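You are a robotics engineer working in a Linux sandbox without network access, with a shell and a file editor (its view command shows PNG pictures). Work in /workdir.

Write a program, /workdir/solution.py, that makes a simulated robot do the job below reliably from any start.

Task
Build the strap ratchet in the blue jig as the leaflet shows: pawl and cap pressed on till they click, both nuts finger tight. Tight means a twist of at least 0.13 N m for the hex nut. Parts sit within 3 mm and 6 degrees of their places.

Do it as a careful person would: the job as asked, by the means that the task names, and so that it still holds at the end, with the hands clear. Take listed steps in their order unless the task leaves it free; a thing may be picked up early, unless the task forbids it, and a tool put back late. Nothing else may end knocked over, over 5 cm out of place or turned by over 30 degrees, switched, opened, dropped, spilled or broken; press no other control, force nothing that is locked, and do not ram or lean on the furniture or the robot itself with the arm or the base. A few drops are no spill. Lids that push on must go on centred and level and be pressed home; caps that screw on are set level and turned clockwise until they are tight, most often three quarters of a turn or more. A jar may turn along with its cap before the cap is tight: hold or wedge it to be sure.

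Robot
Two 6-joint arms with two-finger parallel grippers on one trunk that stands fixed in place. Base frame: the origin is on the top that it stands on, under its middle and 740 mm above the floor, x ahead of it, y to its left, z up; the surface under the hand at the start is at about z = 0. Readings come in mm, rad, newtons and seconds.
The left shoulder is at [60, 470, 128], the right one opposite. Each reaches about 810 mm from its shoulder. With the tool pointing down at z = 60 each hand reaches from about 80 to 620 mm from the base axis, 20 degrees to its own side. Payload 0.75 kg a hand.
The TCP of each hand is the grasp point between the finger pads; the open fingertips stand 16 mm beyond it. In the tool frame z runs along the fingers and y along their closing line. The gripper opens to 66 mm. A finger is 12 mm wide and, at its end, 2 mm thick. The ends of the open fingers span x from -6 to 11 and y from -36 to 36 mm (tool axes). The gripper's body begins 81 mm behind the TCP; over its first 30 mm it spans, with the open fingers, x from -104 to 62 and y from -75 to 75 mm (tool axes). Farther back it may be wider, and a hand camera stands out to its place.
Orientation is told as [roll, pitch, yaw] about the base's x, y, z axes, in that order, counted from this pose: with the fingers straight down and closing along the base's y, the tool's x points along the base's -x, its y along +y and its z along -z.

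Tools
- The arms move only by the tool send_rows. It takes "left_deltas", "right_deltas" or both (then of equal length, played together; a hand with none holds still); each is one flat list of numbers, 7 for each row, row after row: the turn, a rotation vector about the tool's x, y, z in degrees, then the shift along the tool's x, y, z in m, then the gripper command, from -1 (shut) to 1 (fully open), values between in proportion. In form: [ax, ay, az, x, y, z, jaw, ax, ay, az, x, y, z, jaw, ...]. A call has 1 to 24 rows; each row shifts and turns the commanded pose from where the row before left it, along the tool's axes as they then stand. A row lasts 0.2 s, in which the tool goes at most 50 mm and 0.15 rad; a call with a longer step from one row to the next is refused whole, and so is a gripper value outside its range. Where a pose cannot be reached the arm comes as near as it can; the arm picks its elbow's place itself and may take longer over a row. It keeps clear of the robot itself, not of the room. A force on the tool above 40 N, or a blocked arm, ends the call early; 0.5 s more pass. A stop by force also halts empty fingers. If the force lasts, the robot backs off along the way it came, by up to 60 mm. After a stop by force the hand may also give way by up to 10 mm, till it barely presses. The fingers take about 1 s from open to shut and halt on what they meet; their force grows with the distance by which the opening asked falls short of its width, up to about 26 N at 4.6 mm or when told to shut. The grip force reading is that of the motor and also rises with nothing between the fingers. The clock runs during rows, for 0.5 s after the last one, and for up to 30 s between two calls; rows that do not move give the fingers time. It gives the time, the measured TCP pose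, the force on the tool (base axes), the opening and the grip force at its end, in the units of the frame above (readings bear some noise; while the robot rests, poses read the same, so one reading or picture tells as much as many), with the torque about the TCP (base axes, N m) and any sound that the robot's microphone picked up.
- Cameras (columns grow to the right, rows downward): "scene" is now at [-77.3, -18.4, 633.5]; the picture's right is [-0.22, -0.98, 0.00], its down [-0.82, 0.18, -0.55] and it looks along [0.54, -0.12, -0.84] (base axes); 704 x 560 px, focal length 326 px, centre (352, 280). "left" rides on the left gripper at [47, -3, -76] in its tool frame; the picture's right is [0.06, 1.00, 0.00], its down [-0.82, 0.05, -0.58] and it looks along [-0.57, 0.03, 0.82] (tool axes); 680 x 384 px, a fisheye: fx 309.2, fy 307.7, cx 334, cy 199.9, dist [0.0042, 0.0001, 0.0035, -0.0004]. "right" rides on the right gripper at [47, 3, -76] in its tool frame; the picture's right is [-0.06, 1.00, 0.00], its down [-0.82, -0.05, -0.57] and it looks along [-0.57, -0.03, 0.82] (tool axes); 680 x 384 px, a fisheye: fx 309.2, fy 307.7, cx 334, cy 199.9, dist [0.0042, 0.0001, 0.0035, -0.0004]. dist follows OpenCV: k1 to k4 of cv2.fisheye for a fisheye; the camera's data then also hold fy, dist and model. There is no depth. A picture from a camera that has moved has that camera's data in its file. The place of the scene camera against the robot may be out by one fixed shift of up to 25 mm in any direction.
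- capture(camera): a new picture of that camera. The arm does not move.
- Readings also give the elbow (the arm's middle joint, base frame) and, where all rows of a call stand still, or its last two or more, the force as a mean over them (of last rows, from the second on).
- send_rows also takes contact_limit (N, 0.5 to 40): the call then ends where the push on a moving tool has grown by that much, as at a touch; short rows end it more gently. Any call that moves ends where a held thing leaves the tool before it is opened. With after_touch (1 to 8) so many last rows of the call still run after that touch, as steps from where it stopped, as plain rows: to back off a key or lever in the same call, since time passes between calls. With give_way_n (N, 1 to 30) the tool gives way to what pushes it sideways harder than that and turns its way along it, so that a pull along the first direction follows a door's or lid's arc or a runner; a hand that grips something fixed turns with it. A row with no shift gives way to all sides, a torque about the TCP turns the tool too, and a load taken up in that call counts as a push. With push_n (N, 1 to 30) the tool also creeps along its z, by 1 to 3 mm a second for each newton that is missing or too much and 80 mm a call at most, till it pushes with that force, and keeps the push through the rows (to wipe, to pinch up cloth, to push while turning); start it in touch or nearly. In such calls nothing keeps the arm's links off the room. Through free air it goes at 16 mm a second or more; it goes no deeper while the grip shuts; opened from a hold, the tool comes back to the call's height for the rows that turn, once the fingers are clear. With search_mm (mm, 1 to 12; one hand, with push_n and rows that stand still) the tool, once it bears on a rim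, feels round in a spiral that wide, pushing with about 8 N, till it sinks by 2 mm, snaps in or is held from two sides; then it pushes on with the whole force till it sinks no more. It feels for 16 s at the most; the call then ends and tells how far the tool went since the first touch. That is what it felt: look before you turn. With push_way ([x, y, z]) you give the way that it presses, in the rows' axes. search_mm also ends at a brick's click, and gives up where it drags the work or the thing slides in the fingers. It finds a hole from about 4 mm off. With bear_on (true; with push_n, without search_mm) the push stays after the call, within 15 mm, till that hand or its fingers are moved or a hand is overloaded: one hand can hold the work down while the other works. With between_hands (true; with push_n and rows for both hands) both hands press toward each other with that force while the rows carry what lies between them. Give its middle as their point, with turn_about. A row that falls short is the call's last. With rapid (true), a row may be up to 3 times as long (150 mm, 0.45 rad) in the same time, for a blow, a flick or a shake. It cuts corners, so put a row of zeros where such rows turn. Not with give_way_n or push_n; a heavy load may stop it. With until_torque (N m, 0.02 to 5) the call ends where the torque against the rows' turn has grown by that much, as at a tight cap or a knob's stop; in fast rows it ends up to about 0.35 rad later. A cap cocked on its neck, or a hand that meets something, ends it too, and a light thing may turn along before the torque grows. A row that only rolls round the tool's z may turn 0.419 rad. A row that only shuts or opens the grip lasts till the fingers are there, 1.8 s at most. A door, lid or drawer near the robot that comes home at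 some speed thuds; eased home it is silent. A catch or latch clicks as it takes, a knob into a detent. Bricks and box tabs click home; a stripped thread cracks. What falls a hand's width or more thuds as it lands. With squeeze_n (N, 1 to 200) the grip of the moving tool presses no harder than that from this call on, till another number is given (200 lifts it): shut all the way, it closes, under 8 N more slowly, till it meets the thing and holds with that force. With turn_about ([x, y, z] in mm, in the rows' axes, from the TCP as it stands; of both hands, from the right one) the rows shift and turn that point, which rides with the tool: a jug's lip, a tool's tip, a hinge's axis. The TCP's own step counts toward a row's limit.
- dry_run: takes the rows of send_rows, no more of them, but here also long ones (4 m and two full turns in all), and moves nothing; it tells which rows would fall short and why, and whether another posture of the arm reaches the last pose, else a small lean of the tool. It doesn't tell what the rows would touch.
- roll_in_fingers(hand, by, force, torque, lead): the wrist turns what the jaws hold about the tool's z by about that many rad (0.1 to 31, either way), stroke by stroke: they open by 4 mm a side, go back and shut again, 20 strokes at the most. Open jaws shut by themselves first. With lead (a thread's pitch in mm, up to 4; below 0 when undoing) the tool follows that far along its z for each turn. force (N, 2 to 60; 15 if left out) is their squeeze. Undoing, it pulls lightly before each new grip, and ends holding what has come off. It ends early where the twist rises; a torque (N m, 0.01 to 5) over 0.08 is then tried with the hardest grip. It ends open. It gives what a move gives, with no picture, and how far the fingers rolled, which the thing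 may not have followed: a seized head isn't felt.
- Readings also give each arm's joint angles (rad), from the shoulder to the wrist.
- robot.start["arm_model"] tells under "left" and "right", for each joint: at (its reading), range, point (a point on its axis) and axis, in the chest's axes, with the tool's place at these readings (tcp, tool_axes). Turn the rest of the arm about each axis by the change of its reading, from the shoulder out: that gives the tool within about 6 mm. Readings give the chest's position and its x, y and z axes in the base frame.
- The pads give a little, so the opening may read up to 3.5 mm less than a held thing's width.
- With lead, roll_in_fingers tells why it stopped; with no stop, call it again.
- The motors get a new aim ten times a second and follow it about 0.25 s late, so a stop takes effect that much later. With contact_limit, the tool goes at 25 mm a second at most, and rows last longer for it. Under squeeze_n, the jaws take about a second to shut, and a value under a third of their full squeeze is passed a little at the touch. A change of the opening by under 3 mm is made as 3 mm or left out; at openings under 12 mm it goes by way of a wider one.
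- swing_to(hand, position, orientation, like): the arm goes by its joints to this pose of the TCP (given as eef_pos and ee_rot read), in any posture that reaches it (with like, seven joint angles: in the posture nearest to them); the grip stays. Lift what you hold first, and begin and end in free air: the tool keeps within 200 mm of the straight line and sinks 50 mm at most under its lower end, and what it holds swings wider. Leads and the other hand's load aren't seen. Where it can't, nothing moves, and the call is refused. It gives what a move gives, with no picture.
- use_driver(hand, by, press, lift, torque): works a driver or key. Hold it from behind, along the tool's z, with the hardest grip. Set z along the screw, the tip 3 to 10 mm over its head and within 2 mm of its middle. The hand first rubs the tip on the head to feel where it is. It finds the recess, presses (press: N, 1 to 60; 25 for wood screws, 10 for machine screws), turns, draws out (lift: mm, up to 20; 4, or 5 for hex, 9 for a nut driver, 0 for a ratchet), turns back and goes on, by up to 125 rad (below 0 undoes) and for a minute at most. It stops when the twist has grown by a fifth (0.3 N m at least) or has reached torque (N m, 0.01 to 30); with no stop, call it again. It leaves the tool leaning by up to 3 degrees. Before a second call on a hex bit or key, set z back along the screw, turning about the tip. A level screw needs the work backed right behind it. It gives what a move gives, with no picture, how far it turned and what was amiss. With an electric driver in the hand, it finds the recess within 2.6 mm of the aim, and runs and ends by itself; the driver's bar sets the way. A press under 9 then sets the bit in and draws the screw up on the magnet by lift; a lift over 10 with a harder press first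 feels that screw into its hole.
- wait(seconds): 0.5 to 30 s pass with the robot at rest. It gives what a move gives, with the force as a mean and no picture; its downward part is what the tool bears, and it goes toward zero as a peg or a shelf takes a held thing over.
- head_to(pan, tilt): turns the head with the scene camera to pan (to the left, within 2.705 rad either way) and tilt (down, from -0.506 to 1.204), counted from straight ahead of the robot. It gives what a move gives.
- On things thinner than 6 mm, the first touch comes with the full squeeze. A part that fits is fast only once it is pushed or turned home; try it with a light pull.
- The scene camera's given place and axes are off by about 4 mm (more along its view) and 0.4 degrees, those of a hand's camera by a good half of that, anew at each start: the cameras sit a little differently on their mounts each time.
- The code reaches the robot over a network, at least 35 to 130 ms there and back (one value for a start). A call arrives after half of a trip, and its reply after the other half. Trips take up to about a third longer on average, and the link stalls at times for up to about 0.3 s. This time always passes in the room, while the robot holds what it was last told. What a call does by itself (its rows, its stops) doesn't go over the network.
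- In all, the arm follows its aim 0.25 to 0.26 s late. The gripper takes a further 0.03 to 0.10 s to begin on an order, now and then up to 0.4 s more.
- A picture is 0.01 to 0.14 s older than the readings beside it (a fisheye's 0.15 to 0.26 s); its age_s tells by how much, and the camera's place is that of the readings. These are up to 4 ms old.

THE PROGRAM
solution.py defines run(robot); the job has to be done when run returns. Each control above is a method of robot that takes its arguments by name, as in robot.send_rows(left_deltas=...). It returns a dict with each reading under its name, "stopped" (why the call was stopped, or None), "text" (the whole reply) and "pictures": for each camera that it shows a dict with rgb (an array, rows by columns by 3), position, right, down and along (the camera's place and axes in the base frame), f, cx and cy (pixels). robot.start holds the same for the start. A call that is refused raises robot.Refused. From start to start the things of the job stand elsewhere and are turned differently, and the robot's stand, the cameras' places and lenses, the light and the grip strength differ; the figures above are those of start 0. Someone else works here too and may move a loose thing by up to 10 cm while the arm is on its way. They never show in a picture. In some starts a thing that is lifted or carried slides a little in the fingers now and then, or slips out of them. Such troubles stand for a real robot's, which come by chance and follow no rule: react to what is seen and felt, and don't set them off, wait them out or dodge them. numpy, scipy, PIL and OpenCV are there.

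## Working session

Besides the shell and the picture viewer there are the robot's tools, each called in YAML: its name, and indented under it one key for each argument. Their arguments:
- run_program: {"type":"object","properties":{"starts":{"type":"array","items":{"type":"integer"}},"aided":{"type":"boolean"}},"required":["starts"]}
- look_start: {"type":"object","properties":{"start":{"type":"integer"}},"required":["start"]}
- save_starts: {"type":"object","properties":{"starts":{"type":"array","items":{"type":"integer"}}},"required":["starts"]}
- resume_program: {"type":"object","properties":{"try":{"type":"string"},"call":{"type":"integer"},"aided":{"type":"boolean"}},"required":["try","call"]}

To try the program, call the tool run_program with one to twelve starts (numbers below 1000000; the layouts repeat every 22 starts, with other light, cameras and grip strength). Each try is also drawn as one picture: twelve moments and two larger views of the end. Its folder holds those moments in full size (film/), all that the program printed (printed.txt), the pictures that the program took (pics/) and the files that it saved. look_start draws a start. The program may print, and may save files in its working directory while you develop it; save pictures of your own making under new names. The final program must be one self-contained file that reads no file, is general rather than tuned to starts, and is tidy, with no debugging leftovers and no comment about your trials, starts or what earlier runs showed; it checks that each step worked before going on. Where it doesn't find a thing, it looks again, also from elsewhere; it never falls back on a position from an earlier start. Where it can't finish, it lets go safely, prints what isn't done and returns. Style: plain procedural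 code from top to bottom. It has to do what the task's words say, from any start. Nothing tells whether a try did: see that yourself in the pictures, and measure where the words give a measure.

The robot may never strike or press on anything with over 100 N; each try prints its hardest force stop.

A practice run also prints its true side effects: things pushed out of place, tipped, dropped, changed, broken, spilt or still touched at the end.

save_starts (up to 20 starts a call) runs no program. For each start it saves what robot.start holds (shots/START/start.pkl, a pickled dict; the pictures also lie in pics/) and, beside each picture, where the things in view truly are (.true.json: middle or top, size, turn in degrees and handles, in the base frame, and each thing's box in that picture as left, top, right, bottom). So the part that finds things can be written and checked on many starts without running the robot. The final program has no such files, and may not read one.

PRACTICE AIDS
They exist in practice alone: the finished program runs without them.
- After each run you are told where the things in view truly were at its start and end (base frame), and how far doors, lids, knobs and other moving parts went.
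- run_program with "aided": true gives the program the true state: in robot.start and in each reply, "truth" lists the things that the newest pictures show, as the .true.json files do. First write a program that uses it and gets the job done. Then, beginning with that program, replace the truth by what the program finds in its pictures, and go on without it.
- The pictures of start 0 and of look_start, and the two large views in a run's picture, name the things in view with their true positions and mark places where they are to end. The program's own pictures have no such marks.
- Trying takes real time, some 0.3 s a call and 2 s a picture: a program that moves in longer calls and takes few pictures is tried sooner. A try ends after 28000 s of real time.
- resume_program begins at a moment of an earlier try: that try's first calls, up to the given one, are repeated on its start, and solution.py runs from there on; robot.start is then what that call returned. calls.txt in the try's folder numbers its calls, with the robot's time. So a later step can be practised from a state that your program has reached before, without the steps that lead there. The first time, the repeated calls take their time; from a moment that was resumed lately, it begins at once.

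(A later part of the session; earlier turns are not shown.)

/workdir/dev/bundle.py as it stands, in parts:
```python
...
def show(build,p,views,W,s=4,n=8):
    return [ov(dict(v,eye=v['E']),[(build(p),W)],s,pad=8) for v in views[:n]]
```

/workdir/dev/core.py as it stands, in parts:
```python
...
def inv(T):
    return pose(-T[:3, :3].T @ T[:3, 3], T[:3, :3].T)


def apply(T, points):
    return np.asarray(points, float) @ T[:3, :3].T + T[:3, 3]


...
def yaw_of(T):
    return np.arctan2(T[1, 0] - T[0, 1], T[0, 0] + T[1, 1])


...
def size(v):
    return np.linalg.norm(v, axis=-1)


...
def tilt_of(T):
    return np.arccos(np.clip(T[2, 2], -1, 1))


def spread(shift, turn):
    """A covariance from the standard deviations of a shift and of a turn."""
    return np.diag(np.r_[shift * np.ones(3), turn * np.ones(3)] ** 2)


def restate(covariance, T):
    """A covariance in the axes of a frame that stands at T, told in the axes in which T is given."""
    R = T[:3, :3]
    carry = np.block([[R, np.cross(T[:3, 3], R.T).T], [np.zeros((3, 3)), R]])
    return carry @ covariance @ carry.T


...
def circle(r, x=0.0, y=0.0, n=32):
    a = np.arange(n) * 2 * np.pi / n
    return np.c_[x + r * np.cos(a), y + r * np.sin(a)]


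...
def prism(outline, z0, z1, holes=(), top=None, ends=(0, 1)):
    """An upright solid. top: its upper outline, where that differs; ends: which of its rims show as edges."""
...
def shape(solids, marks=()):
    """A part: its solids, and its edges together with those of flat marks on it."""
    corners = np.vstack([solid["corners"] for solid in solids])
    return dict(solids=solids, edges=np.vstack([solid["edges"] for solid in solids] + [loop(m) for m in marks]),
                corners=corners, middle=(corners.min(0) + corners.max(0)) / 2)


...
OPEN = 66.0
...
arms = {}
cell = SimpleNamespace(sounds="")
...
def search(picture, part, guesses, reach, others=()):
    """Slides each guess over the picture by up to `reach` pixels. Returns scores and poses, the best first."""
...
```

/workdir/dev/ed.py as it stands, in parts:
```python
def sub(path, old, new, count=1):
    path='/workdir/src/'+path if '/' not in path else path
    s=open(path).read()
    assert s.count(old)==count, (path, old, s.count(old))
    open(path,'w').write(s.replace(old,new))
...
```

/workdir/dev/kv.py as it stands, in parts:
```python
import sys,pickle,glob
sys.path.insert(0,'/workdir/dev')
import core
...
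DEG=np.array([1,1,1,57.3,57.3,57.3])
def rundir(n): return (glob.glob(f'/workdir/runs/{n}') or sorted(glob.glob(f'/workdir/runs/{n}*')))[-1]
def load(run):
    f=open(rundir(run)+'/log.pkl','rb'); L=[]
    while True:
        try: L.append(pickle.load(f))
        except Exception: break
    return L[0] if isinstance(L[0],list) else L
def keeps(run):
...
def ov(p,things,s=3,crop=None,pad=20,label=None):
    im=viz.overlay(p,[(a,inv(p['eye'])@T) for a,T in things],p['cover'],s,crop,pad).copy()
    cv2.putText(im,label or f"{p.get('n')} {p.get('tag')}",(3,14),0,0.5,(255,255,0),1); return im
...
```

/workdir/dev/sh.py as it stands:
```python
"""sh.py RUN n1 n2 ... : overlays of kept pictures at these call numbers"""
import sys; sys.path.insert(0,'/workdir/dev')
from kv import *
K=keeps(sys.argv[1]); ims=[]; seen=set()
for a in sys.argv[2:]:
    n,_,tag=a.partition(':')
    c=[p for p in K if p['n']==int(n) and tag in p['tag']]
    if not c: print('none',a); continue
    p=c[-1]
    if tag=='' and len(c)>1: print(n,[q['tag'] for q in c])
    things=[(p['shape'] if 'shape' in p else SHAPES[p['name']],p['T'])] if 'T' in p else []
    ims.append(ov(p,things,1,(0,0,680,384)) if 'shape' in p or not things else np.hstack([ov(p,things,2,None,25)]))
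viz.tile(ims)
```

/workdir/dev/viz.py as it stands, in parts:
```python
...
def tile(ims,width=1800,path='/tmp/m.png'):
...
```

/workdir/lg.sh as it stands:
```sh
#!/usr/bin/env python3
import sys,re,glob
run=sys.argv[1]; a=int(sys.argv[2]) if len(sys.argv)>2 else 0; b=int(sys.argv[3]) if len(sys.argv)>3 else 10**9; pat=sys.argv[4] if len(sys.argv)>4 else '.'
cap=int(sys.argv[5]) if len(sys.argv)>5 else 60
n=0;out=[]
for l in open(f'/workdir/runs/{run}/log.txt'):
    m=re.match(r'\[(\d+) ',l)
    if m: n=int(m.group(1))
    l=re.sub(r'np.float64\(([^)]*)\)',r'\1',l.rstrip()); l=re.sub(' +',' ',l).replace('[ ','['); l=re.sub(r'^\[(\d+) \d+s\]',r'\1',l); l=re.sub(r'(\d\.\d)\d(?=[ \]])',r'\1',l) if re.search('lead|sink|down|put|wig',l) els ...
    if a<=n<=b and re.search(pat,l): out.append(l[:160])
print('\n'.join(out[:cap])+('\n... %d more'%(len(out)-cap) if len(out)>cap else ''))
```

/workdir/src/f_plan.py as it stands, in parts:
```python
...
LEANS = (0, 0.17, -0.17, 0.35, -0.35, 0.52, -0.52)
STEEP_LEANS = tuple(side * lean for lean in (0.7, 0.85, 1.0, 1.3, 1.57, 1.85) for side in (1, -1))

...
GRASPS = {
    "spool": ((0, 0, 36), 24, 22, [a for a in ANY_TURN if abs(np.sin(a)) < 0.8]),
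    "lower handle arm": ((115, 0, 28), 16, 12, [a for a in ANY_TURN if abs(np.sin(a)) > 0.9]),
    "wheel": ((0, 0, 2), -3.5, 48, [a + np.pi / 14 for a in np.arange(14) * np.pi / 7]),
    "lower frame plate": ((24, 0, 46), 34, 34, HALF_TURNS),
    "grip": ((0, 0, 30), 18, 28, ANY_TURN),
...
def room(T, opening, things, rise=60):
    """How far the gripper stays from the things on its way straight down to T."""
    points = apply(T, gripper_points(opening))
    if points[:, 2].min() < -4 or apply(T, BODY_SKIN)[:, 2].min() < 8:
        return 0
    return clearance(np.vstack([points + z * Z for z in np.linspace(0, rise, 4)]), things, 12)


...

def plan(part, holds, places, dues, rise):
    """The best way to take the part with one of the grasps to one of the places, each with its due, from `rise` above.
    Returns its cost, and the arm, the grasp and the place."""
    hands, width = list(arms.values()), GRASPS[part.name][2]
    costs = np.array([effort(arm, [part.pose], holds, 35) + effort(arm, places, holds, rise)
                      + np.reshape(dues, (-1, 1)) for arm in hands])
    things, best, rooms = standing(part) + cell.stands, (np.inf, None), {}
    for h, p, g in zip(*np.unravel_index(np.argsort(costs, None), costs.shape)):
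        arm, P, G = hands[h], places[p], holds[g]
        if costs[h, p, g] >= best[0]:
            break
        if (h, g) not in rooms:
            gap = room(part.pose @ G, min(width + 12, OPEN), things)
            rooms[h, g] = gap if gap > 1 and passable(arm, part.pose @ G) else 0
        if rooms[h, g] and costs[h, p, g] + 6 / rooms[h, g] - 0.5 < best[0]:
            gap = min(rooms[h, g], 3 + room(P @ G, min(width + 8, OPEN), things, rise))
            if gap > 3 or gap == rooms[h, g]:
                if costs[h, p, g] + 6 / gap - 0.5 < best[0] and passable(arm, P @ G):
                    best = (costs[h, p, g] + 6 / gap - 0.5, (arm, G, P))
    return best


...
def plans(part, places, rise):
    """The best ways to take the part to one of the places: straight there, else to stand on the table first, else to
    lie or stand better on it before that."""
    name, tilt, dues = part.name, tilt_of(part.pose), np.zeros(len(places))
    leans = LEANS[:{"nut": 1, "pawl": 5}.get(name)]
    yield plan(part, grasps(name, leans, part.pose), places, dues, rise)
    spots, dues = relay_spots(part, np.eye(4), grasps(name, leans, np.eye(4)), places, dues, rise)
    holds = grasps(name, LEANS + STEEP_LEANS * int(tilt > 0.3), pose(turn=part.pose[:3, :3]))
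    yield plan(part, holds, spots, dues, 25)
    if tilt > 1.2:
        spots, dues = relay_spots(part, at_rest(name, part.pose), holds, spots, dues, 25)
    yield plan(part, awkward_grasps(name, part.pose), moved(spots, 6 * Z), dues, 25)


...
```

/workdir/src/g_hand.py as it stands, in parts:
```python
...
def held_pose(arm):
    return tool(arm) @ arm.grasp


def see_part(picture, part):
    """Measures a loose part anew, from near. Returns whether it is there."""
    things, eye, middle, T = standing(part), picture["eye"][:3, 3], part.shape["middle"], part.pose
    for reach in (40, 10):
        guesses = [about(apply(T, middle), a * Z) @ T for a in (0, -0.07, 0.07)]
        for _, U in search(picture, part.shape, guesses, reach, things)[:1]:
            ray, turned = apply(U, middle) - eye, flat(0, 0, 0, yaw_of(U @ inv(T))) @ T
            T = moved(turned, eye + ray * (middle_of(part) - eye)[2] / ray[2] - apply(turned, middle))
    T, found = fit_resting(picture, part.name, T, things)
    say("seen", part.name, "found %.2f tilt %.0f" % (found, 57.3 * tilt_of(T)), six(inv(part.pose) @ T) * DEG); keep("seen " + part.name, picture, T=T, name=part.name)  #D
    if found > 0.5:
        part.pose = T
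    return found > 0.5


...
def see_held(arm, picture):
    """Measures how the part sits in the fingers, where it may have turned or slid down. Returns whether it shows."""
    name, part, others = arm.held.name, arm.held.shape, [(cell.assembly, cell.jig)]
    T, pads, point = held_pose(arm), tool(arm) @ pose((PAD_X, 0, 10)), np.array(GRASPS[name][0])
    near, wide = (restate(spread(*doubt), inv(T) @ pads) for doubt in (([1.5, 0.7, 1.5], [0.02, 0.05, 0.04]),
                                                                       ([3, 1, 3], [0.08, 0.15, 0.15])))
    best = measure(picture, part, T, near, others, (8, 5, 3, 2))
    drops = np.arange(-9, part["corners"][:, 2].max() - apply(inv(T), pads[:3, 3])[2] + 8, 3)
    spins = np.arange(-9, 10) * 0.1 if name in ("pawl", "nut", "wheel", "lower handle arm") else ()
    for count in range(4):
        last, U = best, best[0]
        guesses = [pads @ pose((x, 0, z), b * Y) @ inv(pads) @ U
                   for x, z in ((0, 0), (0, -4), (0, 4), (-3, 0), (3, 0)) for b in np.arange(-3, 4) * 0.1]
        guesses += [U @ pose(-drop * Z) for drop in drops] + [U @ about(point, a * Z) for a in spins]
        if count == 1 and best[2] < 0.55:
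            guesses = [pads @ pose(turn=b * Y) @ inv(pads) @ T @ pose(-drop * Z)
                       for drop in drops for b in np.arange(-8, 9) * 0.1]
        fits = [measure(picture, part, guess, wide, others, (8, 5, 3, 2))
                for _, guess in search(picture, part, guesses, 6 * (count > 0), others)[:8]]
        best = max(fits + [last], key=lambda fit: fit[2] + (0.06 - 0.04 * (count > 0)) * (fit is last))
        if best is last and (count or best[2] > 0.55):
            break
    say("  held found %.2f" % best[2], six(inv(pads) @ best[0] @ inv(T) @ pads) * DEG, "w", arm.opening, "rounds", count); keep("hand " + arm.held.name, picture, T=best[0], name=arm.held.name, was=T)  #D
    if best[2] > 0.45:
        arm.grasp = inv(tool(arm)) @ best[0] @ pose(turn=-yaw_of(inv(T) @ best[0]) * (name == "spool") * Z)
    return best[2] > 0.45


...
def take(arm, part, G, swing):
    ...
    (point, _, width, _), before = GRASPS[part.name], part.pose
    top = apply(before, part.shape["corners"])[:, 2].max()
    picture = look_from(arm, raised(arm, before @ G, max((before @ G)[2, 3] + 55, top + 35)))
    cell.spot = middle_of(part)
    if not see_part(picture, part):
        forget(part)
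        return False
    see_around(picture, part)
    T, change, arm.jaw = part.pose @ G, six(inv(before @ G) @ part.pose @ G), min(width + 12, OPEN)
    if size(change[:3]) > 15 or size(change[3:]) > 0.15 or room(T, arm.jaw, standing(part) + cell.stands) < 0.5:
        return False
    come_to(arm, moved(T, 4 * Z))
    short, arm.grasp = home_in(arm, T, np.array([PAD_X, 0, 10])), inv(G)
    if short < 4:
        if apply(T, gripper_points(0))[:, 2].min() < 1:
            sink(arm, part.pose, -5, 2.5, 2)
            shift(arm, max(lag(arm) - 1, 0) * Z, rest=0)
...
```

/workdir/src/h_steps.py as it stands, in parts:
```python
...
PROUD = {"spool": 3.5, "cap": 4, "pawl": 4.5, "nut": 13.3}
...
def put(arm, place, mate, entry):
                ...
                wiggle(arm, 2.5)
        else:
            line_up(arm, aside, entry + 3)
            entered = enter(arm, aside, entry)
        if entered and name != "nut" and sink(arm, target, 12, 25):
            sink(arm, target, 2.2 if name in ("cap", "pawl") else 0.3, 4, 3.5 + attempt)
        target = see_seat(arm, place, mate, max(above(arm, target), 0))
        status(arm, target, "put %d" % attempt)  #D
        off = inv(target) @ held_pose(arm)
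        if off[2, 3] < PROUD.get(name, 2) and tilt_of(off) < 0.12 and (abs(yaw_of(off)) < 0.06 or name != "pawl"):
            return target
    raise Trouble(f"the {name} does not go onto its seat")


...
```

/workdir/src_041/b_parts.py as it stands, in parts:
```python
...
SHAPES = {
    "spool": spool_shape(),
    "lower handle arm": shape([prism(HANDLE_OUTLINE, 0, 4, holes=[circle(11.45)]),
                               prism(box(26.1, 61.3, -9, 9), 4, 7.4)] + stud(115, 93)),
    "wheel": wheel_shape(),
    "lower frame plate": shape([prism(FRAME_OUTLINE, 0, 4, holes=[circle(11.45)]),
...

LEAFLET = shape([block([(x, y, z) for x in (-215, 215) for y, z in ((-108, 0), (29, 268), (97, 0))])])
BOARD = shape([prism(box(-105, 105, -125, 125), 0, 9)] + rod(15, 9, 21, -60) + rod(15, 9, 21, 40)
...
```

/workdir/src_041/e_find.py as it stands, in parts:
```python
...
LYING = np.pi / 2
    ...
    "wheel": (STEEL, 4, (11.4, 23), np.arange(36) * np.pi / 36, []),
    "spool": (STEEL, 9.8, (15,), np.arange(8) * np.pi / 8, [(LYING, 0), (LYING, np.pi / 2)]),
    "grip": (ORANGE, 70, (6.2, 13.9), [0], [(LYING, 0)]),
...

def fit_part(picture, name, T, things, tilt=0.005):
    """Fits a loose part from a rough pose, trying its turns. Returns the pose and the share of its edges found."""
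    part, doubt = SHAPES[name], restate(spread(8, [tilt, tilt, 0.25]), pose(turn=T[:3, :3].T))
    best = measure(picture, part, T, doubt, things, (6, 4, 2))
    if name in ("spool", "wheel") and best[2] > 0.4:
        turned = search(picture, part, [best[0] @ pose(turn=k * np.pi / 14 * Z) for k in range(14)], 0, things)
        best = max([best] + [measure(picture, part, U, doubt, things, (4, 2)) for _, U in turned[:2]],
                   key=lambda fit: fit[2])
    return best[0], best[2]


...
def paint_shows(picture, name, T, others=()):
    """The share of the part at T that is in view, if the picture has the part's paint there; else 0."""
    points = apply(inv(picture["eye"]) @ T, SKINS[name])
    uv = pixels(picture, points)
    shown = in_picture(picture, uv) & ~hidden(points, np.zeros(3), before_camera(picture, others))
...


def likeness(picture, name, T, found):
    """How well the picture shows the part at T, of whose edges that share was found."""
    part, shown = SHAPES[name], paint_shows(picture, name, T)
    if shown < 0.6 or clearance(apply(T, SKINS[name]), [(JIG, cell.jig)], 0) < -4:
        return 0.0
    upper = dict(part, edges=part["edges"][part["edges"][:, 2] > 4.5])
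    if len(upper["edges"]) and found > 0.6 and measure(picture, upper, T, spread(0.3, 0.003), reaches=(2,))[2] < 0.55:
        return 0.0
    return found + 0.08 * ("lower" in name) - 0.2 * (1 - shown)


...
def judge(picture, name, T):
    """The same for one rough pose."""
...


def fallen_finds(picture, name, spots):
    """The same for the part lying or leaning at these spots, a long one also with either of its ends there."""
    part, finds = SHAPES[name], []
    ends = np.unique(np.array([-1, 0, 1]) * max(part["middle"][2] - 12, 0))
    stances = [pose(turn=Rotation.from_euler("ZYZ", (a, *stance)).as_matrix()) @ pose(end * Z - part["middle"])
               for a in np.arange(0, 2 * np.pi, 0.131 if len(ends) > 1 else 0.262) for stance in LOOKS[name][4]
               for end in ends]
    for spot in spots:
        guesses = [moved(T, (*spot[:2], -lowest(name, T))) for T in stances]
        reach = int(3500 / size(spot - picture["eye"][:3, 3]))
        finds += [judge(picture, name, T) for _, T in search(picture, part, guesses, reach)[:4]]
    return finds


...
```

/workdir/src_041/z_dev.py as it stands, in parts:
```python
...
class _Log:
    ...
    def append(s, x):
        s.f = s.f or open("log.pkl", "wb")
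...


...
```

View /tmp/m.png

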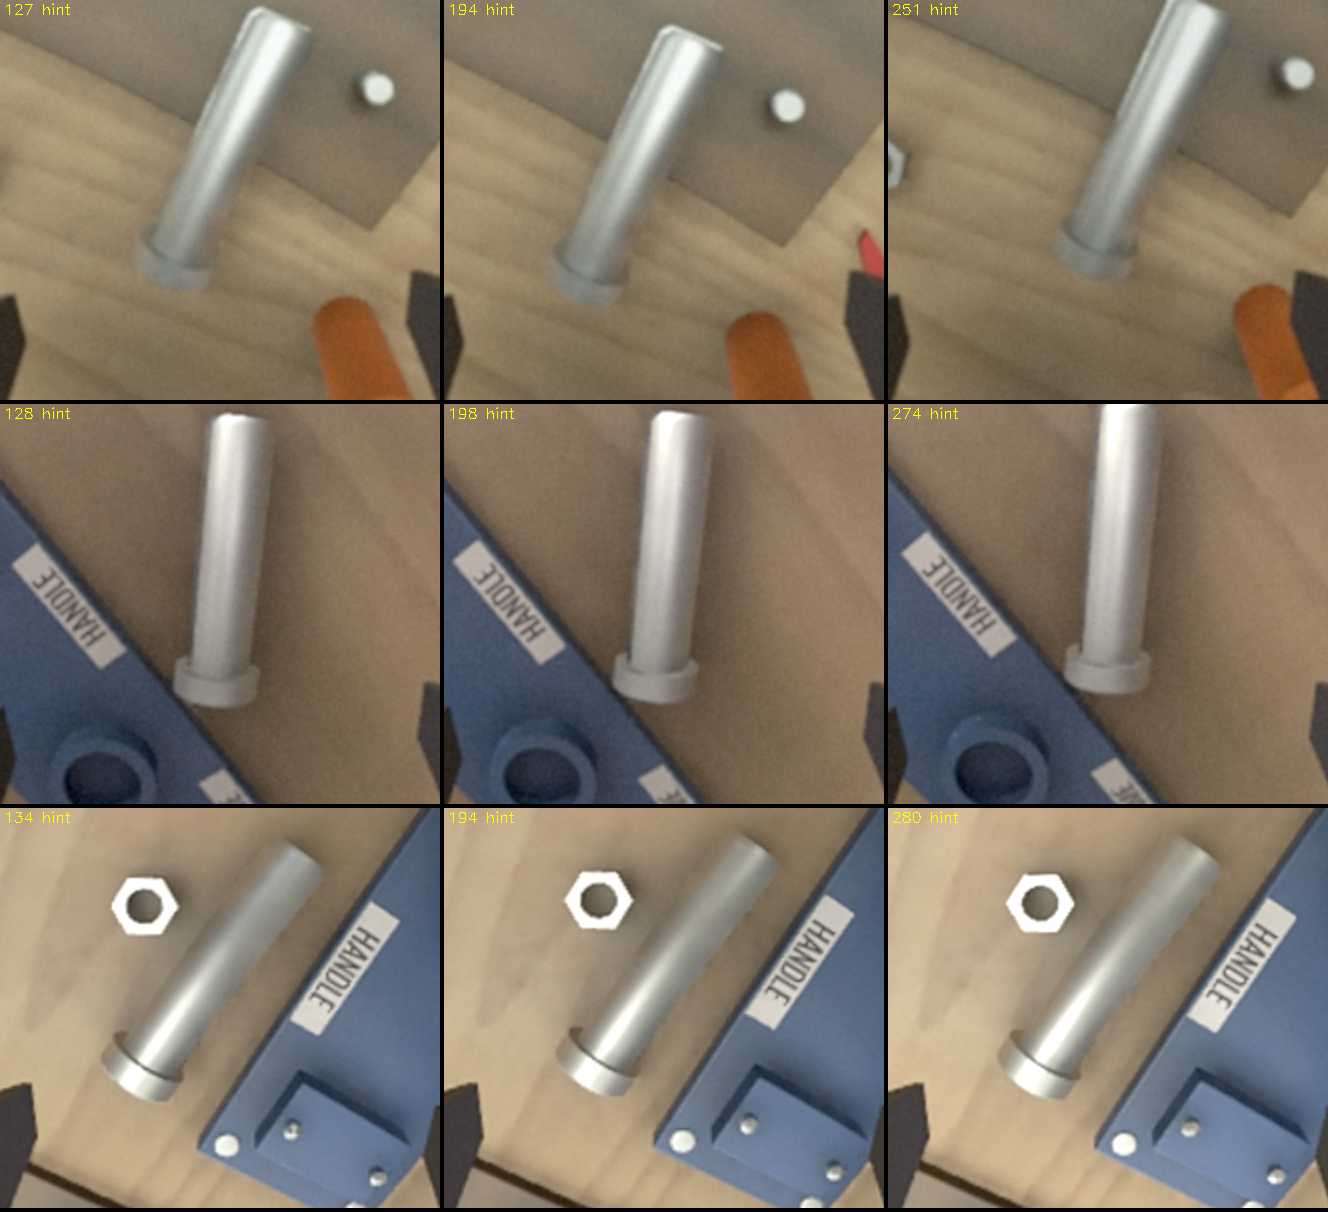

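```bash
cd /workdir && for s in 13 14 19; do echo "--- $s"; ./lg.sh 043_start$s 100 2000 '=====|TROUB|checkpoint b|MISP|!!|Stopped|seen|sweep|put|hint|DROP|KNOWN|SLID|built' 300 | grep -A200 "built spool" | head -22 | cut -c1-150; done
```

```text
--- 13
112 built spool [0.39 0.28 0.28 0.25] [-0.37 -0.48 1.88 -0.42 -0.2 0.06]
114 built spool [0.33 0.31 0.22 0.22] [-0.33 -0.24 1.32 -0.27 -0.44 1.07]
125 sweep 3 unseen 4 missing ['spool']
130 hint spool 0.82 [111.77 55.68 10.49] near 0.81/93 0.30/0 0.00/0 0.14/0 0.00/0 0.92/93 0.56/93 0.56/93 0.77/93
130 KNOWN [(array([112., 51., 6.]), 93)] [([114.0, 55.0, 13.0], 93)]
133 ===== spool stops 1 left from [112. 51. 6.] tilt 93 lean 57 turn -103 to [160. 70. 0.] [-1.02 0.98 1.1 -0.67 1.82 2.44]
136 seen spool found 0.63 tilt 93 [1.38 -0.16 1.13 -0.31 -0.87 12.93]
136 KNOWN [(array([111., 52., 6.]), 93)] [([114.0, 55.0, 13.0], 93)]
139 ===== spool stops 1 left from [111. 52. 6.] tilt 93 lean 57 turn -116 to [160. 70. 0.] [-0.96 0.86 1.34 -0.81 1.61 2.37]
141 seen spool found 0.77 tilt 93 [0.46 1.84 0.54 -0.01 0. 154.19]
141 KNOWN [(array([111., 52., 8.]), 93)] [([114.0, 55.0, 13.0], 93)]
144 ===== spool stops 1 left from [111. 52. 8.] tilt 93 lean 57 turn 90 to [160. 70. 0.] [-0.97 0.89 1.28 -0.77 1.66 2.39]
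146 seen spool found 0.78 tilt 93 [-0.35 -0.55 -0.07 -0. 0.15 -0.23]
165 KNOWN [(array([161., 71., 49.]), 0)] [([164.0, 73.0, 49.0], 0)]
166 ===== spool stops 0 left from [161. 71. 49.] tilt 0 lean -0 turn -165 to [347. 46. 16.] [-0.98 0.83 1. 0. 1.31 0.34]
169 seen spool found 0.94 tilt 0 [0.05 -0.45 -1.04 -0. -0. 169.34]
169 KNOWN [(array([161., 71., 48.]), 0)] [([164.0, 73.0, 49.0], 0)]
170 ===== spool stops 0 left from [161. 71. 48.] tilt 0 lean -0 turn 30 to [347. 46. 16.] [-0.98 0.83 1. 0. 1.31 0.08]
172 seen spool found 0.91 tilt 0 [0.31 0.04 0.01 -0. 0. -0.2 ]
194 put 0 [-0.3 -0.3 0.2 -0.3 0.3 -0.1] pull [1.5 -2.4 2.8]
199 built spool [0.92 0.92 0.92 0.92] [-0.3 -0.21 0.05 0.16 0.1 -0.14]
199 checkpoint built1
--- 14
102 built spool [0.24 0.18 0.18 0.17] [-0.46 -0.23 1.46 -0.08 -0.05 -0.33]
104 built spool [0.33 0.24 0.23 0.24] [-0.31 -0.37 1.47 -0.34 -0.18 0.83]
112 sweep 3 unseen 11 missing ['spool']
118 hint spool 0.94 [87.96 45.77 10.95] near 0.89/93 0.16/0 0.90/93 0.73/93 0.77/93 0.00/93
118 KNOWN [(array([91., 43., 10.]), 93)] [([87.0, 42.0, 13.0], 93)]
121 ===== spool stops 2 left from [91. 43. 10.] tilt 93 lean 57 turn 27 to [119. -154. 22.] [-1.38 0.68 1.52 -0.48 0.39 0.7 ]
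123 seen spool found 0.88 tilt 93 [-0.17 1.56 -0.61 -0.05 -0.03 -0.61]
149 KNOWN [(array([126., -106., 12.]), 93)] [([118.0, -108.0, 13.0], 93)]
151 ===== spool stops 1 right from [126. -106. 12.] tilt 93 lean 49 turn -153 to [125. 210. 0.] [1.46 0.98 1.01 0.13 0.31 -0.16]
156 seen spool found 0.84 tilt 93 [4.17 -4.43 0.43 -0.37 -0.19 0.36]
174 KNOWN [(array([125., 211., 50.]), 0)] [([123.0, 208.0, 49.0], 0)]
174 ===== spool stops 0 left from [125. 211. 50.] tilt 0 lean -0 turn 45 to [351. 104. 19.] [-0.9 0.68 1.26 0. 1.2 -0.12]
178 seen spool found 0.92 tilt 0 [1.79 -0.05 -1.92 -0. -0. 0.15]
200 put 0 [0.3 0.3 0.3 0.3 0.2 -0.0] pull [-0.5 -1.5 -3.9]
205 built spool [0.95 0.94 0.94 0.95] [0.43 0.32 0.21 0.3 0.06 4.01]
205 checkpoint built1
205 ===== lower handle arm stops 0 left from [476. 390. 74.] tilt 0 lean 20 turn 75 to [351. 104. 29.] [-1.11 0.84 1. 0.3 1.08 -0.97]
207 seen lower handle arm found 0.92 tilt 0 [-2.05 -0.24 0.1 0. -0. 0.14]
215 DROP lower handle arm [475.6 194.86 206.05]
215 TROUBLE dropped
221 built lower handle arm [0.12 0.18 0.16 0.16] [-1.81 1.94 87.61 0.73 1.4 -20.53]
223 built lower handle arm [0.07 0.17 0.17 0.15] [1.36 -2.66 87.13 -0.91 -0.66 -8.66]
--- 19
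115 built spool [0.07 0.15 0.18 0.19] [0.22 -4.27 -1.17 -1.01 0.03 0.61]
117 built spool [0.25 0.26 0.27 0.29] [0.33 -0.15 0.29 -0.55 0.36 -0.64]
119 sweep 1 unseen 27 missing [] spool 0.78
119 KNOWN [(array([266., -246., 57.]), 0)] [([259.0, -247.0, 58.0], 0)]
119 ===== spool stops 0 right from [266. -246. 57.] tilt 0 lean 30 turn -30 to [358. 101. 15.] [1.1 0.98 0.82 -0.04 0.82 0.07]
122 seen spool found 0.92 tilt 0 [0.73 0.29 -0.04 0. -0. -1.61]
145 put 0 [0.1 -0.2 0.3 0.4 1.0 -0.3] pull [0.4 1.5 -3.8]
150 built spool [0.99 0.99 0.99 0.99] [-1.13 0.3 -0.77 0.03 -0.37 -0.38]
150 checkpoint built1
150 ===== lower handle arm stops 0 left from [464. 366. 66.] tilt 0 lean 20 turn 75 to [358. 101. 25.] [-1.11 0.87 0.98 0.29 1.08 -0.95]
154 seen lower handle arm found 0.87 tilt 0 [0.53 1.21 1.58 0. 0. 0.28]
161 DROP lower handle arm [456.35 168.46 207. ]
161 TROUBLE dropped
167 built lower handle arm [0.12 0.15 0.17 0.14] [1.91 1.12 85.65 0.28 -0.78 -20.14]
169 built lower handle arm [0.07 0.17 0.16 0.2 ] [2.95 -3.24 50.19 -1.18 -0.85 -7.43]
173 sweep 2 unseen 13 missing ['lower handle arm']
236 sweep 23 unseen 146 missing ['lower handle arm']
240 hint lower handle arm 0.60 [473.39 291.96 60.57] near 0.21/0 0.00/0
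304 sweep 23 unseen 148 missing ['lower handle arm']
306 hint lower handle arm 0.67 [467.53 291.16 63.38] near 1.01/15 0.00/0
306 KNOWN [(array([465., 286., 63.]), 15)] [([459.0, 282.0, 64.0], 15)]
306 ===== lower handle arm stops 0 left from [465. 286. 63.] tilt 15 lean 20 turn 75 to [358. 101. 25.] [-1.11 0.87 0.98 0.29 1.08 -0.95]
```

```bash
cd /workdir && P='=====|TROUB|checkpoint b|MISP|!!|Stopped|seen|sweep|put|hint|DROP|KNOWN|SLID|closed'; ./lg.sh 043_start13 200 2000 "$P" 26 | cut -c1-130; echo; ./lg.sh 043_start14 224 2000 "$P" 14 | cut -c1-150; echo;  ./lg.sh 043_start19 307 2000 "$P" 12 | cut -c1-130; echo; ./lg.sh 043_start21 281 2000 "$P" 22 | cut -c1-130
```

```text
202 seen lower handle arm found 0.96 tilt 0 [0.05 -0.39 1.96 0. -0. -0.07]
206 closed 11.1 short -1.1
210 DROP lower handle arm [467.59 193.93 205.86]
210 TROUBLE dropped
221 sweep 1 unseen 35 missing [] lower h 0.81
221 KNOWN [(array([463., 316., 70.]), 0)] [([464.0, 321.0, 67.0], 0)]
221 ===== lower handle arm stops 0 left from [463. 316. 70.] tilt 0 lean 30 turn -105 to [347. 46. 26.] [-1.22 0.97 0.85 0.48 1.06
224 seen lower handle arm found 0.97 tilt 0 [-0.15 -0.05 0.44 0. -0. 0.13]
228 closed 11.1 short 0.0
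246 put 0 [0.3 0.0 4.9 -1.1 1.8 0.7] pull [0.6 -1.9 -3.9]
251 put 1 [1.3 1.9 -7.2 9.0 -2.4 0.5] pull [-1.7 -2.1 -8.6]
258 put 2 [8.4 11.2 1.5 1. 0.0 -4.9] pull [-0. 7.4 -13.2]
275 sweep 3 unseen 2 missing ['lower handle arm']
328 sweep 19 unseen 162 missing ['lower handle arm']
384 sweep 21 unseen 164 missing ['lower handle arm']
Stopped: not found: lower handle arm. Not done: lower handle arm, wheel, lower frame plate, grip, sleeve, upper frame plate, wheel

229 sweep 3 unseen 16 missing ['lower handle arm']
283 sweep 19 unseen 152 missing ['lower handle arm']
285 hint lower handle arm 0.67 [484.98 319.29 65.97] near 0.99/14 0.00/0
285 KNOWN [(array([484., 311., 69.]), 14)] [([487.0, 306.0, 63.0], 14)]
285 ===== lower handle arm stops 0 left from [484. 311. 69.] tilt 14 lean 20 turn 75 to [351. 104. 29.] [-1.11 0.84 1. 0.3 1.08 -0.97]
287 seen lower handle arm found 0.91 tilt 14 [-1.13 -0.03 0.11 -0.21 0.5 0.05]
290 closed 0.0 short -1.2
290 TROUBLE the fingers missed the lower handle arm
296 sweep 1 unseen 38 missing [] lower h 0.83
296 KNOWN [(array([491., 312., 71.]), 0)] [([493.0, 302.0, 62.0], 13)]
296 ===== lower handle arm stops 0 left from [491. 312. 71.] tilt 0 lean 20 turn 75 to [351. 104. 29.] [-1.11 0.84 1. 0.3 1.08 -0.97]
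298 seen lower handle arm found 0.42 tilt 0 [-10.07 2.07 4.91 0. 0. -3.85]
305 sweep 3 unseen 22 missing ['lower handle arm']
307 hint lower handle arm 0.63 [491.03 317.65 65.02] near 1.02/13 0.73/0
... 59 more

308 seen lower handle arm found 0.93 tilt 16 [0.85 0.69 2.07 0.19 0.72 0.09]
311 closed 0.0 short -0.8
311 TROUBLE the fingers missed the lower handle arm
321 sweep 3 unseen 10 missing ['lower handle arm']
375 sweep 22 unseen 153 missing ['lower handle arm']
377 hint lower handle arm 0.63 [495.86 278.1 52.67] near 0.58/0 0.39/0
435 sweep 22 unseen 157 missing ['lower handle arm']
Stopped: not found: lower handle arm. Not done: lower handle arm, wheel, lower frame plate, grip, sleeve, upper frame plate, wheel

283 ===== spool stops 2 right from [284. 23. 12.] tilt 93 lean 90 turn -77 to [120. -119. 22.] [1.41 0.48 1.68 -0. 1.02 -0.07]
288 seen spool found 0.83 tilt 93 [-0.1 1.1 1.61 -0.04 0.19 0.18]
291 closed 21.1 short -0.9
306 KNOWN [(array([127., -69., 12.]), 93)] [([122.0, -77.0, 13.0], 93)]
309 ===== spool stops 1 right from [127. -69. 12.] tilt 93 lean 57 turn -77 to [160. 0. 0.] [1. 0.92 1.22 0.96 1.47 -2.18]
311 seen spool found 0.39 tilt 93 [0.24 -0.51 -0.74 0.04 -0.16 0.01]
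317 sweep 3 unseen 7 missing ['spool']
320 hint spool 0.82 [128.13 -69.02 12.43] near 0.53/93 0.55/93 0.45/93 0.49/93 0.69/93
322 hint spool 0.64 [234. -253.62 18.27] near 0.09/93 0.60/93 0.13/93 0.52/93 0.15/93
386 sweep 22 unseen 157 missing ['spool']
390 hint spool 0.86 [129.09 -62.34 10.58] near 0.45/93 0.20/0 0.51/93 0.54/93 0.50/93 0.00/93
394 hint spool 0.76 [239.36 282.82 11.56] near 0.28/93 0.00/0 0.26/0 0.00/0 0.00/0 0.43/93 0.48/93 0.31/93 0.29/93
397 hint spool 0.75 [462.44 -845.77 7.42] near 0.46/93 0.21/0 0.25/0 0.00/0 0.19/0 0.49/93 0.10/93 0.12/93 0.12/93
399 hint spool 0.74 [196.97 352.53 17.81] near 0.77/90 0.10/0 0.22/0 0.00/0 0.12/0 0.76/93 0.73/93 0.61/93 0.69/93
401 hint spool 0.72 [421.54 379.69 19.9 ] near 0.00/93 0.22/0 0.17/0 0.18/0 0.28/0 0.00/90 0.31/93 0.00/97 0.00/93
464 sweep 23 unseen 158 missing ['spool']
468 hint spool 0.87 [124.23 -71.05 16.63] near 0.67/93 0.53/93 0.46/93 0.44/93 0.66/93
470 hint spool 0.74 [233.27 -150.82 13.98] near 0.11/93 0.00/0 0.20/0 0.52/93 0.32/93 0.33/93 0.53/93
473 hint spool 0.74 [196.81 343.11 10.69] near 0.75/93 0.00/0 0.11/0 0.00/0 0.09/0 0.00/93 0.77/93 0.00/93 0.00/93
473 KNOWN [(array([197., 354., 17.]), 93)] [([122.0, -77.0, 13.0], 93)]
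473 TROUBLE no hand can get at the spool
483 sweep 3 unseen 7 missing ['spool']
... 31 more
```

```bash
cd /workdir && ./lg.sh 043_start13 230 266 . 60 | cut -c1-130; python3 dev/sh.py 043_start13 246:hand 251:hand 258:hand 246:jig 251:jig 258:jig
```

```text
230 held found 0.91 [-0.95 -0.64 1.3 0.2 0.17 0.04] w 11.1 rounds 2
230 checkpoint held1
232 held found 0.90 [-0.13 -0.65 -0.11 0.43 -0.11 0.14] w 11.1 rounds 0
234 held found 0.93 [-0.08 -0.24 -0.06 0.11 -0.06 0.15] w 11.1 rounds 0
234 jig found 0.97 [-0. -0.01 0.6 0. 0. -0.15]
234 mate found 0.00 [0. 0. 0. -0. -0. -0.]
235 lead 91 [-1.3 -1.0 85.7 -0.5 1.5 0.1] pull [2.2 -1.4 12.5]
236 lead 91 [-0.4 -0.3 85.5 -0.4 1.3 0.0] pull [2.4 -1.7 12.9]
237 lead 83 [1.4 0.7 82.4 -0.3 1.2 -0.1] pull [2.1 -0.7 8.7]
238 sink [0.8 0.9 57.3 -0.2 1.1 -0.1] pull [1.8 -1.3 8.6]
239 sink [0.1 1.1 33.1 -0.1 1.3 0.0] pull [1.3 -1.9 8.2]
240 sink [-0.5 1.8 9.9 -0.4 1.5 -0.0] pull [0.7 -2.5 8.6]
241 sink [-0.4 1.9 8.6 -0.3 1.6 -0.0] pull [0.7 -2.3 6.1]
242 sink [-0.1 2.0 4.1 -0.2 1.7 -0.1] pull [0.9 -1.9 6.9]
243 sink [-0.1 2.0 4.2 0.0 1.8 -0.1] pull [1. -1.9 3.1]
244 sink [0.0 2.1 3.6 0.3 1.6 -0.2 ] pull [1.2 -1.8 -0.8]
245 sink [0.0 2.8 2.4 0.5 1.4 -0.2] pull [0.6 -1.9 -3.9]
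246 held found 0.92 [0.13 1.16 -0.66 0.49 -1.77 -0.95] w 11.2 rounds 2
246 jig found 0.85 [0.51 -0.34 -0.3 0. 0. -0.07]
246 mate found 0.72 [0.13 -0.19 0. 0.02 0. -0.22]
246 put 0 [0.3 0.0 4.9 -1.1 1.8 0.7] pull [0.6 -1.9 -3.9]
249 sink [0.0 0.8 2.9 -0.9 1.4 0.3] pull [-0.8 -2.4 -5.9]
250 sink [0.3 1.7 1.4 -0.5 1.3 0.4] pull [-1.7 -2.1 -8.6]
251 held found 0.54 [-3.57 0.51 -1.4 -0.68 10.27 -0.59] w 11.2 rounds 1
251 jig found 0.49 [0.42 -0.49 0.24 0. 0. 0.02]
251 mate found 0.73 [0.11 0.01 -0. 0.01 0. -0.14]
251 put 1 [1.3 1.9 -7.2 9.0 -2.4 0.5] pull [-1.7 -2.1 -8.6]
252 again [2.05 -1.27 89.86 -0.26 0.15 0.05] pull [1.9 0.1 13. ]
253 lead 91 [0.3 -0.4 88.6 -0.1 0.5 0.2] pull [1.7 0.3 15.1]
254 lead 86 [0. 0.7 83.5 -0.2 1.4 0.1] pull [0.9 0.2 12. ]
255 sink [1.4 5.7 56.1 0.3 2.3 -1.2] pull [-1.4 1.1 16.4]
256 sink [4.7 8.4 46.8 1.4 0.3 -2.3] pull [-1.3 3.3 -3.3]
257 sink [9.4 9.3 30.1 2.3 -0.5 -3.1] pull [-0. 7.4 -13.2]
258 held found 0.58 [-12.74 -0.51 27.46 -0.58 -1.43 1.77] w 16.1 rounds 1
258 jig found 0.87 [0.32 0.11 -0.2 0. 0. -0.02]
258 mate found 0.00 [0. -0. 0. -0. 0. -0.]
258 put 2 [8.4 11.2 1.5 1. 0.0 -4.9] pull [-0. 7.4 -13.2]
263 jig found 0.76 [0.68 -0.04 0.47 0. 0. -0.1 ]
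263 built lower handle arm [0.23 0.41 0.42 0.43] [1.07 4.91 43.45 1.25 -0.41 -0.53]
263 paint 0.525283227410887
266 jig found 0.63 [0.04 -0.31 0.79 0. 0. -0. ]
266 built lower handle arm [0.11 0.23 0.24 0.33] [-1.27 -6.71 6.64 -1.82 0.57 -1.95]
266 paint 0.0
```

View /tmp/m.png

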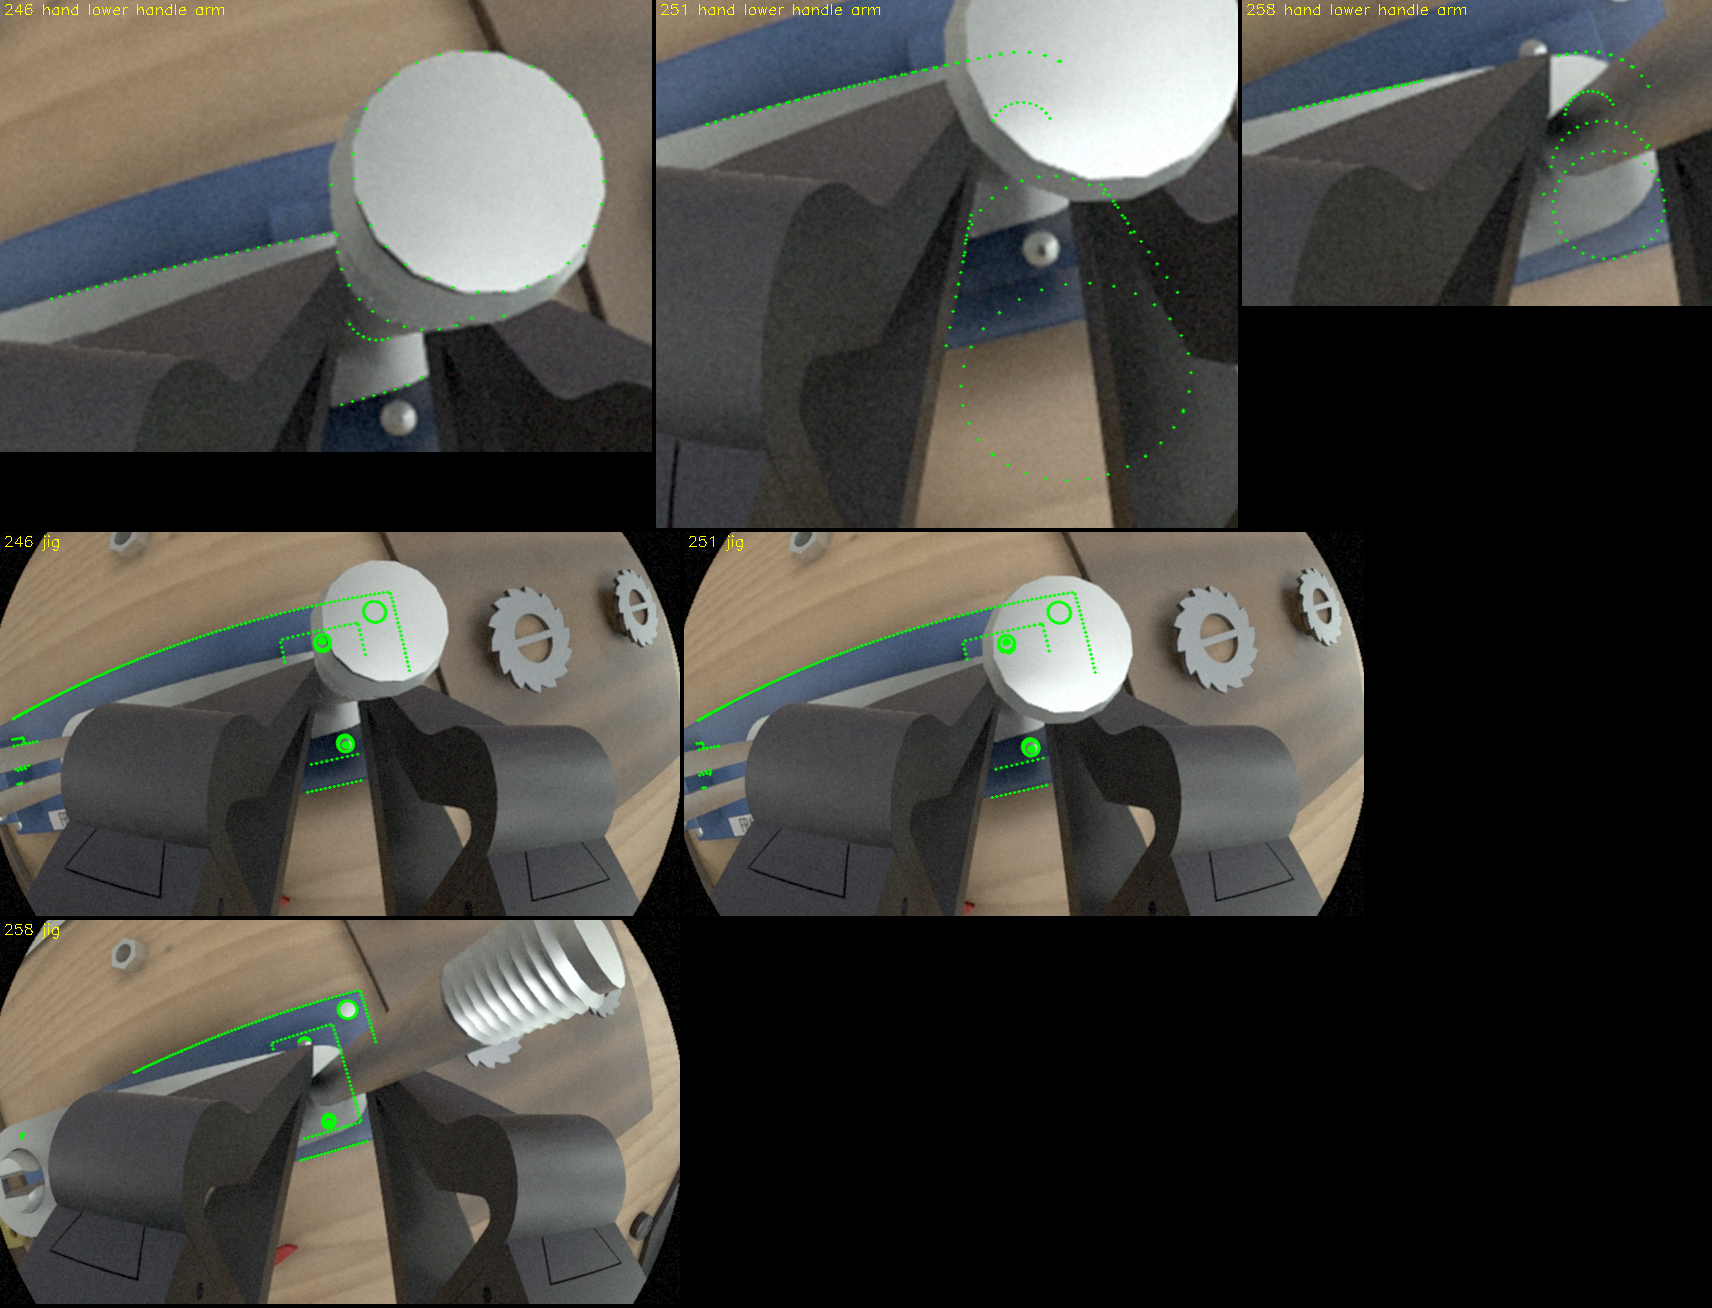

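```bash
cd /workdir && cat > /tmp/e.py <<'E'
import sys; sys.path.insert(0,'/workdir/dev')
from ed import *
sub('b_parts.py','''LEAFLET = shape(''','''# A spool that has fallen over rolls till its slot is at the side, where it does not show.
LYING_SPOOL = shape([prism(circle(15.05), 0, 9.8), prism(circle(10.9), 9.8, 94.7, ends=(0,)),
                     prism(circle(10.9), 94.7, 98, top=circle(9.3), ends=(1,))])

LEAFLET = shape(''')
sub('e_find.py','''np.arange(8) * np.pi / 8, [(LYING, 0), (LYING, np.pi / 2)]),''','''np.arange(8) * np.pi / 8, [(LYING + 0.05, np.pi / 2)]),''')
sub('e_find.py','''def fit_part(''','''def shape_at(name, T):
    return LYING_SPOOL if name == "spool" and tilt_of(T) > 1 else SHAPES[name]


def fit_part(''')
sub('e_find.py','''    part, doubt = SHAPES[name], restate(spread(8,''','''    part, doubt = shape_at(name, T), restate(spread(8,''')
sub('e_find.py','''    if name in ("spool", "wheel") and best[2] > 0.4:''','''    if name in ("spool", "wheel") and tilt_of(T) < 1 and best[2] > 0.4:''')
sub('e_find.py','''    part, shown = SHAPES[name], paint_shows(picture, name, T)''','''    part, shown = shape_at(name, T), paint_shows(picture, name, T)''')
sub('e_find.py','''search(picture, part, guesses, reach)[:4]]''','''search(picture, shape_at(name, stances[0]), guesses, reach)[:4]]''')
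sub('g_hand.py','''search(picture, part.shape, guesses, reach, things)''','''search(picture, shape_at(part.name, T), guesses, reach, things)''')
sub('g_hand.py','''arm.held.name, arm.held.shape, [(cell.assembly''','''arm.held.name, shape_at(arm.held.name, held_pose(arm)), [(cell.assembly''')
sub('f_plan.py','''    leans = LEANS[:{"nut": 1, "pawl": 5}.get(name)]
''','''    leans = FINE_LEANS.get(name, LEANS)
''')
sub('f_plan.py','''STEEP_LEANS = ''','''# With other leans these parts would hide their seats from the camera.
FINE_LEANS = {"spool": LEANS[:6], "lower handle arm": LEANS[:4] + LEANS[5:6], "pawl": LEANS[:5], "nut": (0,)}
STEEP_LEANS = ''')
sub('h_steps.py','''        off = inv(target) @ held_pose(arm)
        if off[2, 3] < PROUD.get(name, 2) and tilt_of(off) < 0.12 and (abs(yaw_of(off)) < 0.06 or name != "pawl"):
            return target
''','''        off = inv(target) @ held_pose(arm)
        down = apply(off, GRASPS[name][0][0] * X)[2] < PROUD.get(name, 2) and size(off[:2, 3]) < 4
        if down and tilt_of(off) < 0.12 and (abs(yaw_of(off)) < 0.06 or name != "pawl"):
            return target
''')
sub('f_plan.py','''def plan(part, holds,''','''def jaw_for(part):
    """How far the fingers open to come down round the part."""
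    return OPEN if 0.1 < tilt_of(part.pose) < 1.2 and part.shape["middle"][2] > 25 else min(GRASPS[part.name][2] + 12, OPEN)


def plan(part, holds,''')
sub('f_plan.py','''room(part.pose @ G, min(width + 12, OPEN), things)''','''room(part.pose @ G, jaw_for(part), things)''')
sub('g_hand.py','''part.pose @ G), min(width + 12, OPEN)''','''part.pose @ G), jaw_for(part)''')
E
python3 /tmp/e.py; ./mk.sh /workdir/trials/d18.py; cat > dev/t_ly.py <<'E'
"""lying spool: scores of true and false finds on the kept pictures of the drop runs"""
import sys; sys.path.insert(0,'/workdir/dev')
from kv import *
core.say=lambda *a:None; core.keep=lambda *a,**k:None; core.DEG=DEG
CASES=[('043_start2',120,270,(460,-192,20)),('043_start18',120,290,(263,-141,13)),('043_start21',120,282,(280,17,13)),('043_start21',306,480,(122,-77,13)),('043_start13',115,146,(114,55,13)),('043_start14',105,123,(87,42,13))]
def cases(tags):
    for run,a,b,true in CASES:
        d=pickle.load(open(rundir(run)+'/ck_held0.pkl','rb')); arms.update(d['arms']); cell.__dict__.update(d['cell'].__dict__)
        yield run,np.array(true,float),[p for p in keeps(run) if a<=p['n']<=b and p['tag'] in tags]
def mid(T): return apply(T,(0,0,49))
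if __name__=='__main__':
    ims=[]
    for run,true,P in cases(('hint','seen spool')):
        T,F=[],[]
        for p in P:
            finds=[judge(p,'spool',p['T'])]+fallen_finds(p,'spool',[mid(p['T'])])
            best=max(finds,key=lambda f:f[0]); ok=size((mid(p['T'])-true)[:2])<45
            (T if ok else F).append('%.2f'%best[0]+('(%.0f,%.0f)'%(size(mid(best[2])-true),57.3*np.arctan2(best[2][1,2],best[2][0,2])) if ok else ''))
            if ok and best[0]<0.85 or not ok and best[0]>0.72: ims.append(ov(p,[(LYING_SPOOL,best[2])],2,None,12,'%s %d %.2f'%(ok,p['n'],best[0])))
        print(run,'true',*T,'| false',*F,flush=True)
    viz.tile(ims[:16],1400)
E
python3 dev/t_ly.py
```

```text
043_start2 true 0.49(10,-172) 0.54(10,-171) 0.36(28,7) 0.52(11,-172) | false 0.51 0.57 0.03 0.42 0.45 0.35 0.00
043_start18 true 0.61(6,-132) 0.65(6,-132) 0.00(14,-130) | false 0.31 0.48 0.14 0.14 0.58 0.37 0.44 0.28 0.49 0.44
043_start21 true 0.76(7,84) 0.74(7,85) 0.76(7,84) 0.75(7,85) | false 0.43 0.21 0.57 0.23 0.43 0.52 0.43 0.75
043_start21 true 0.41(9,84) 0.68(9,84) 0.59(9,84) 0.67(10,85) | false 0.34 0.34 0.32 0.70 0.53 0.40 0.59
043_start13 true 0.89(8,117) 0.76(4,118) 0.72(4,118) 0.69(5,117) | false
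043_start14 true 0.71(10,112) 0.74(7,113) | false
```

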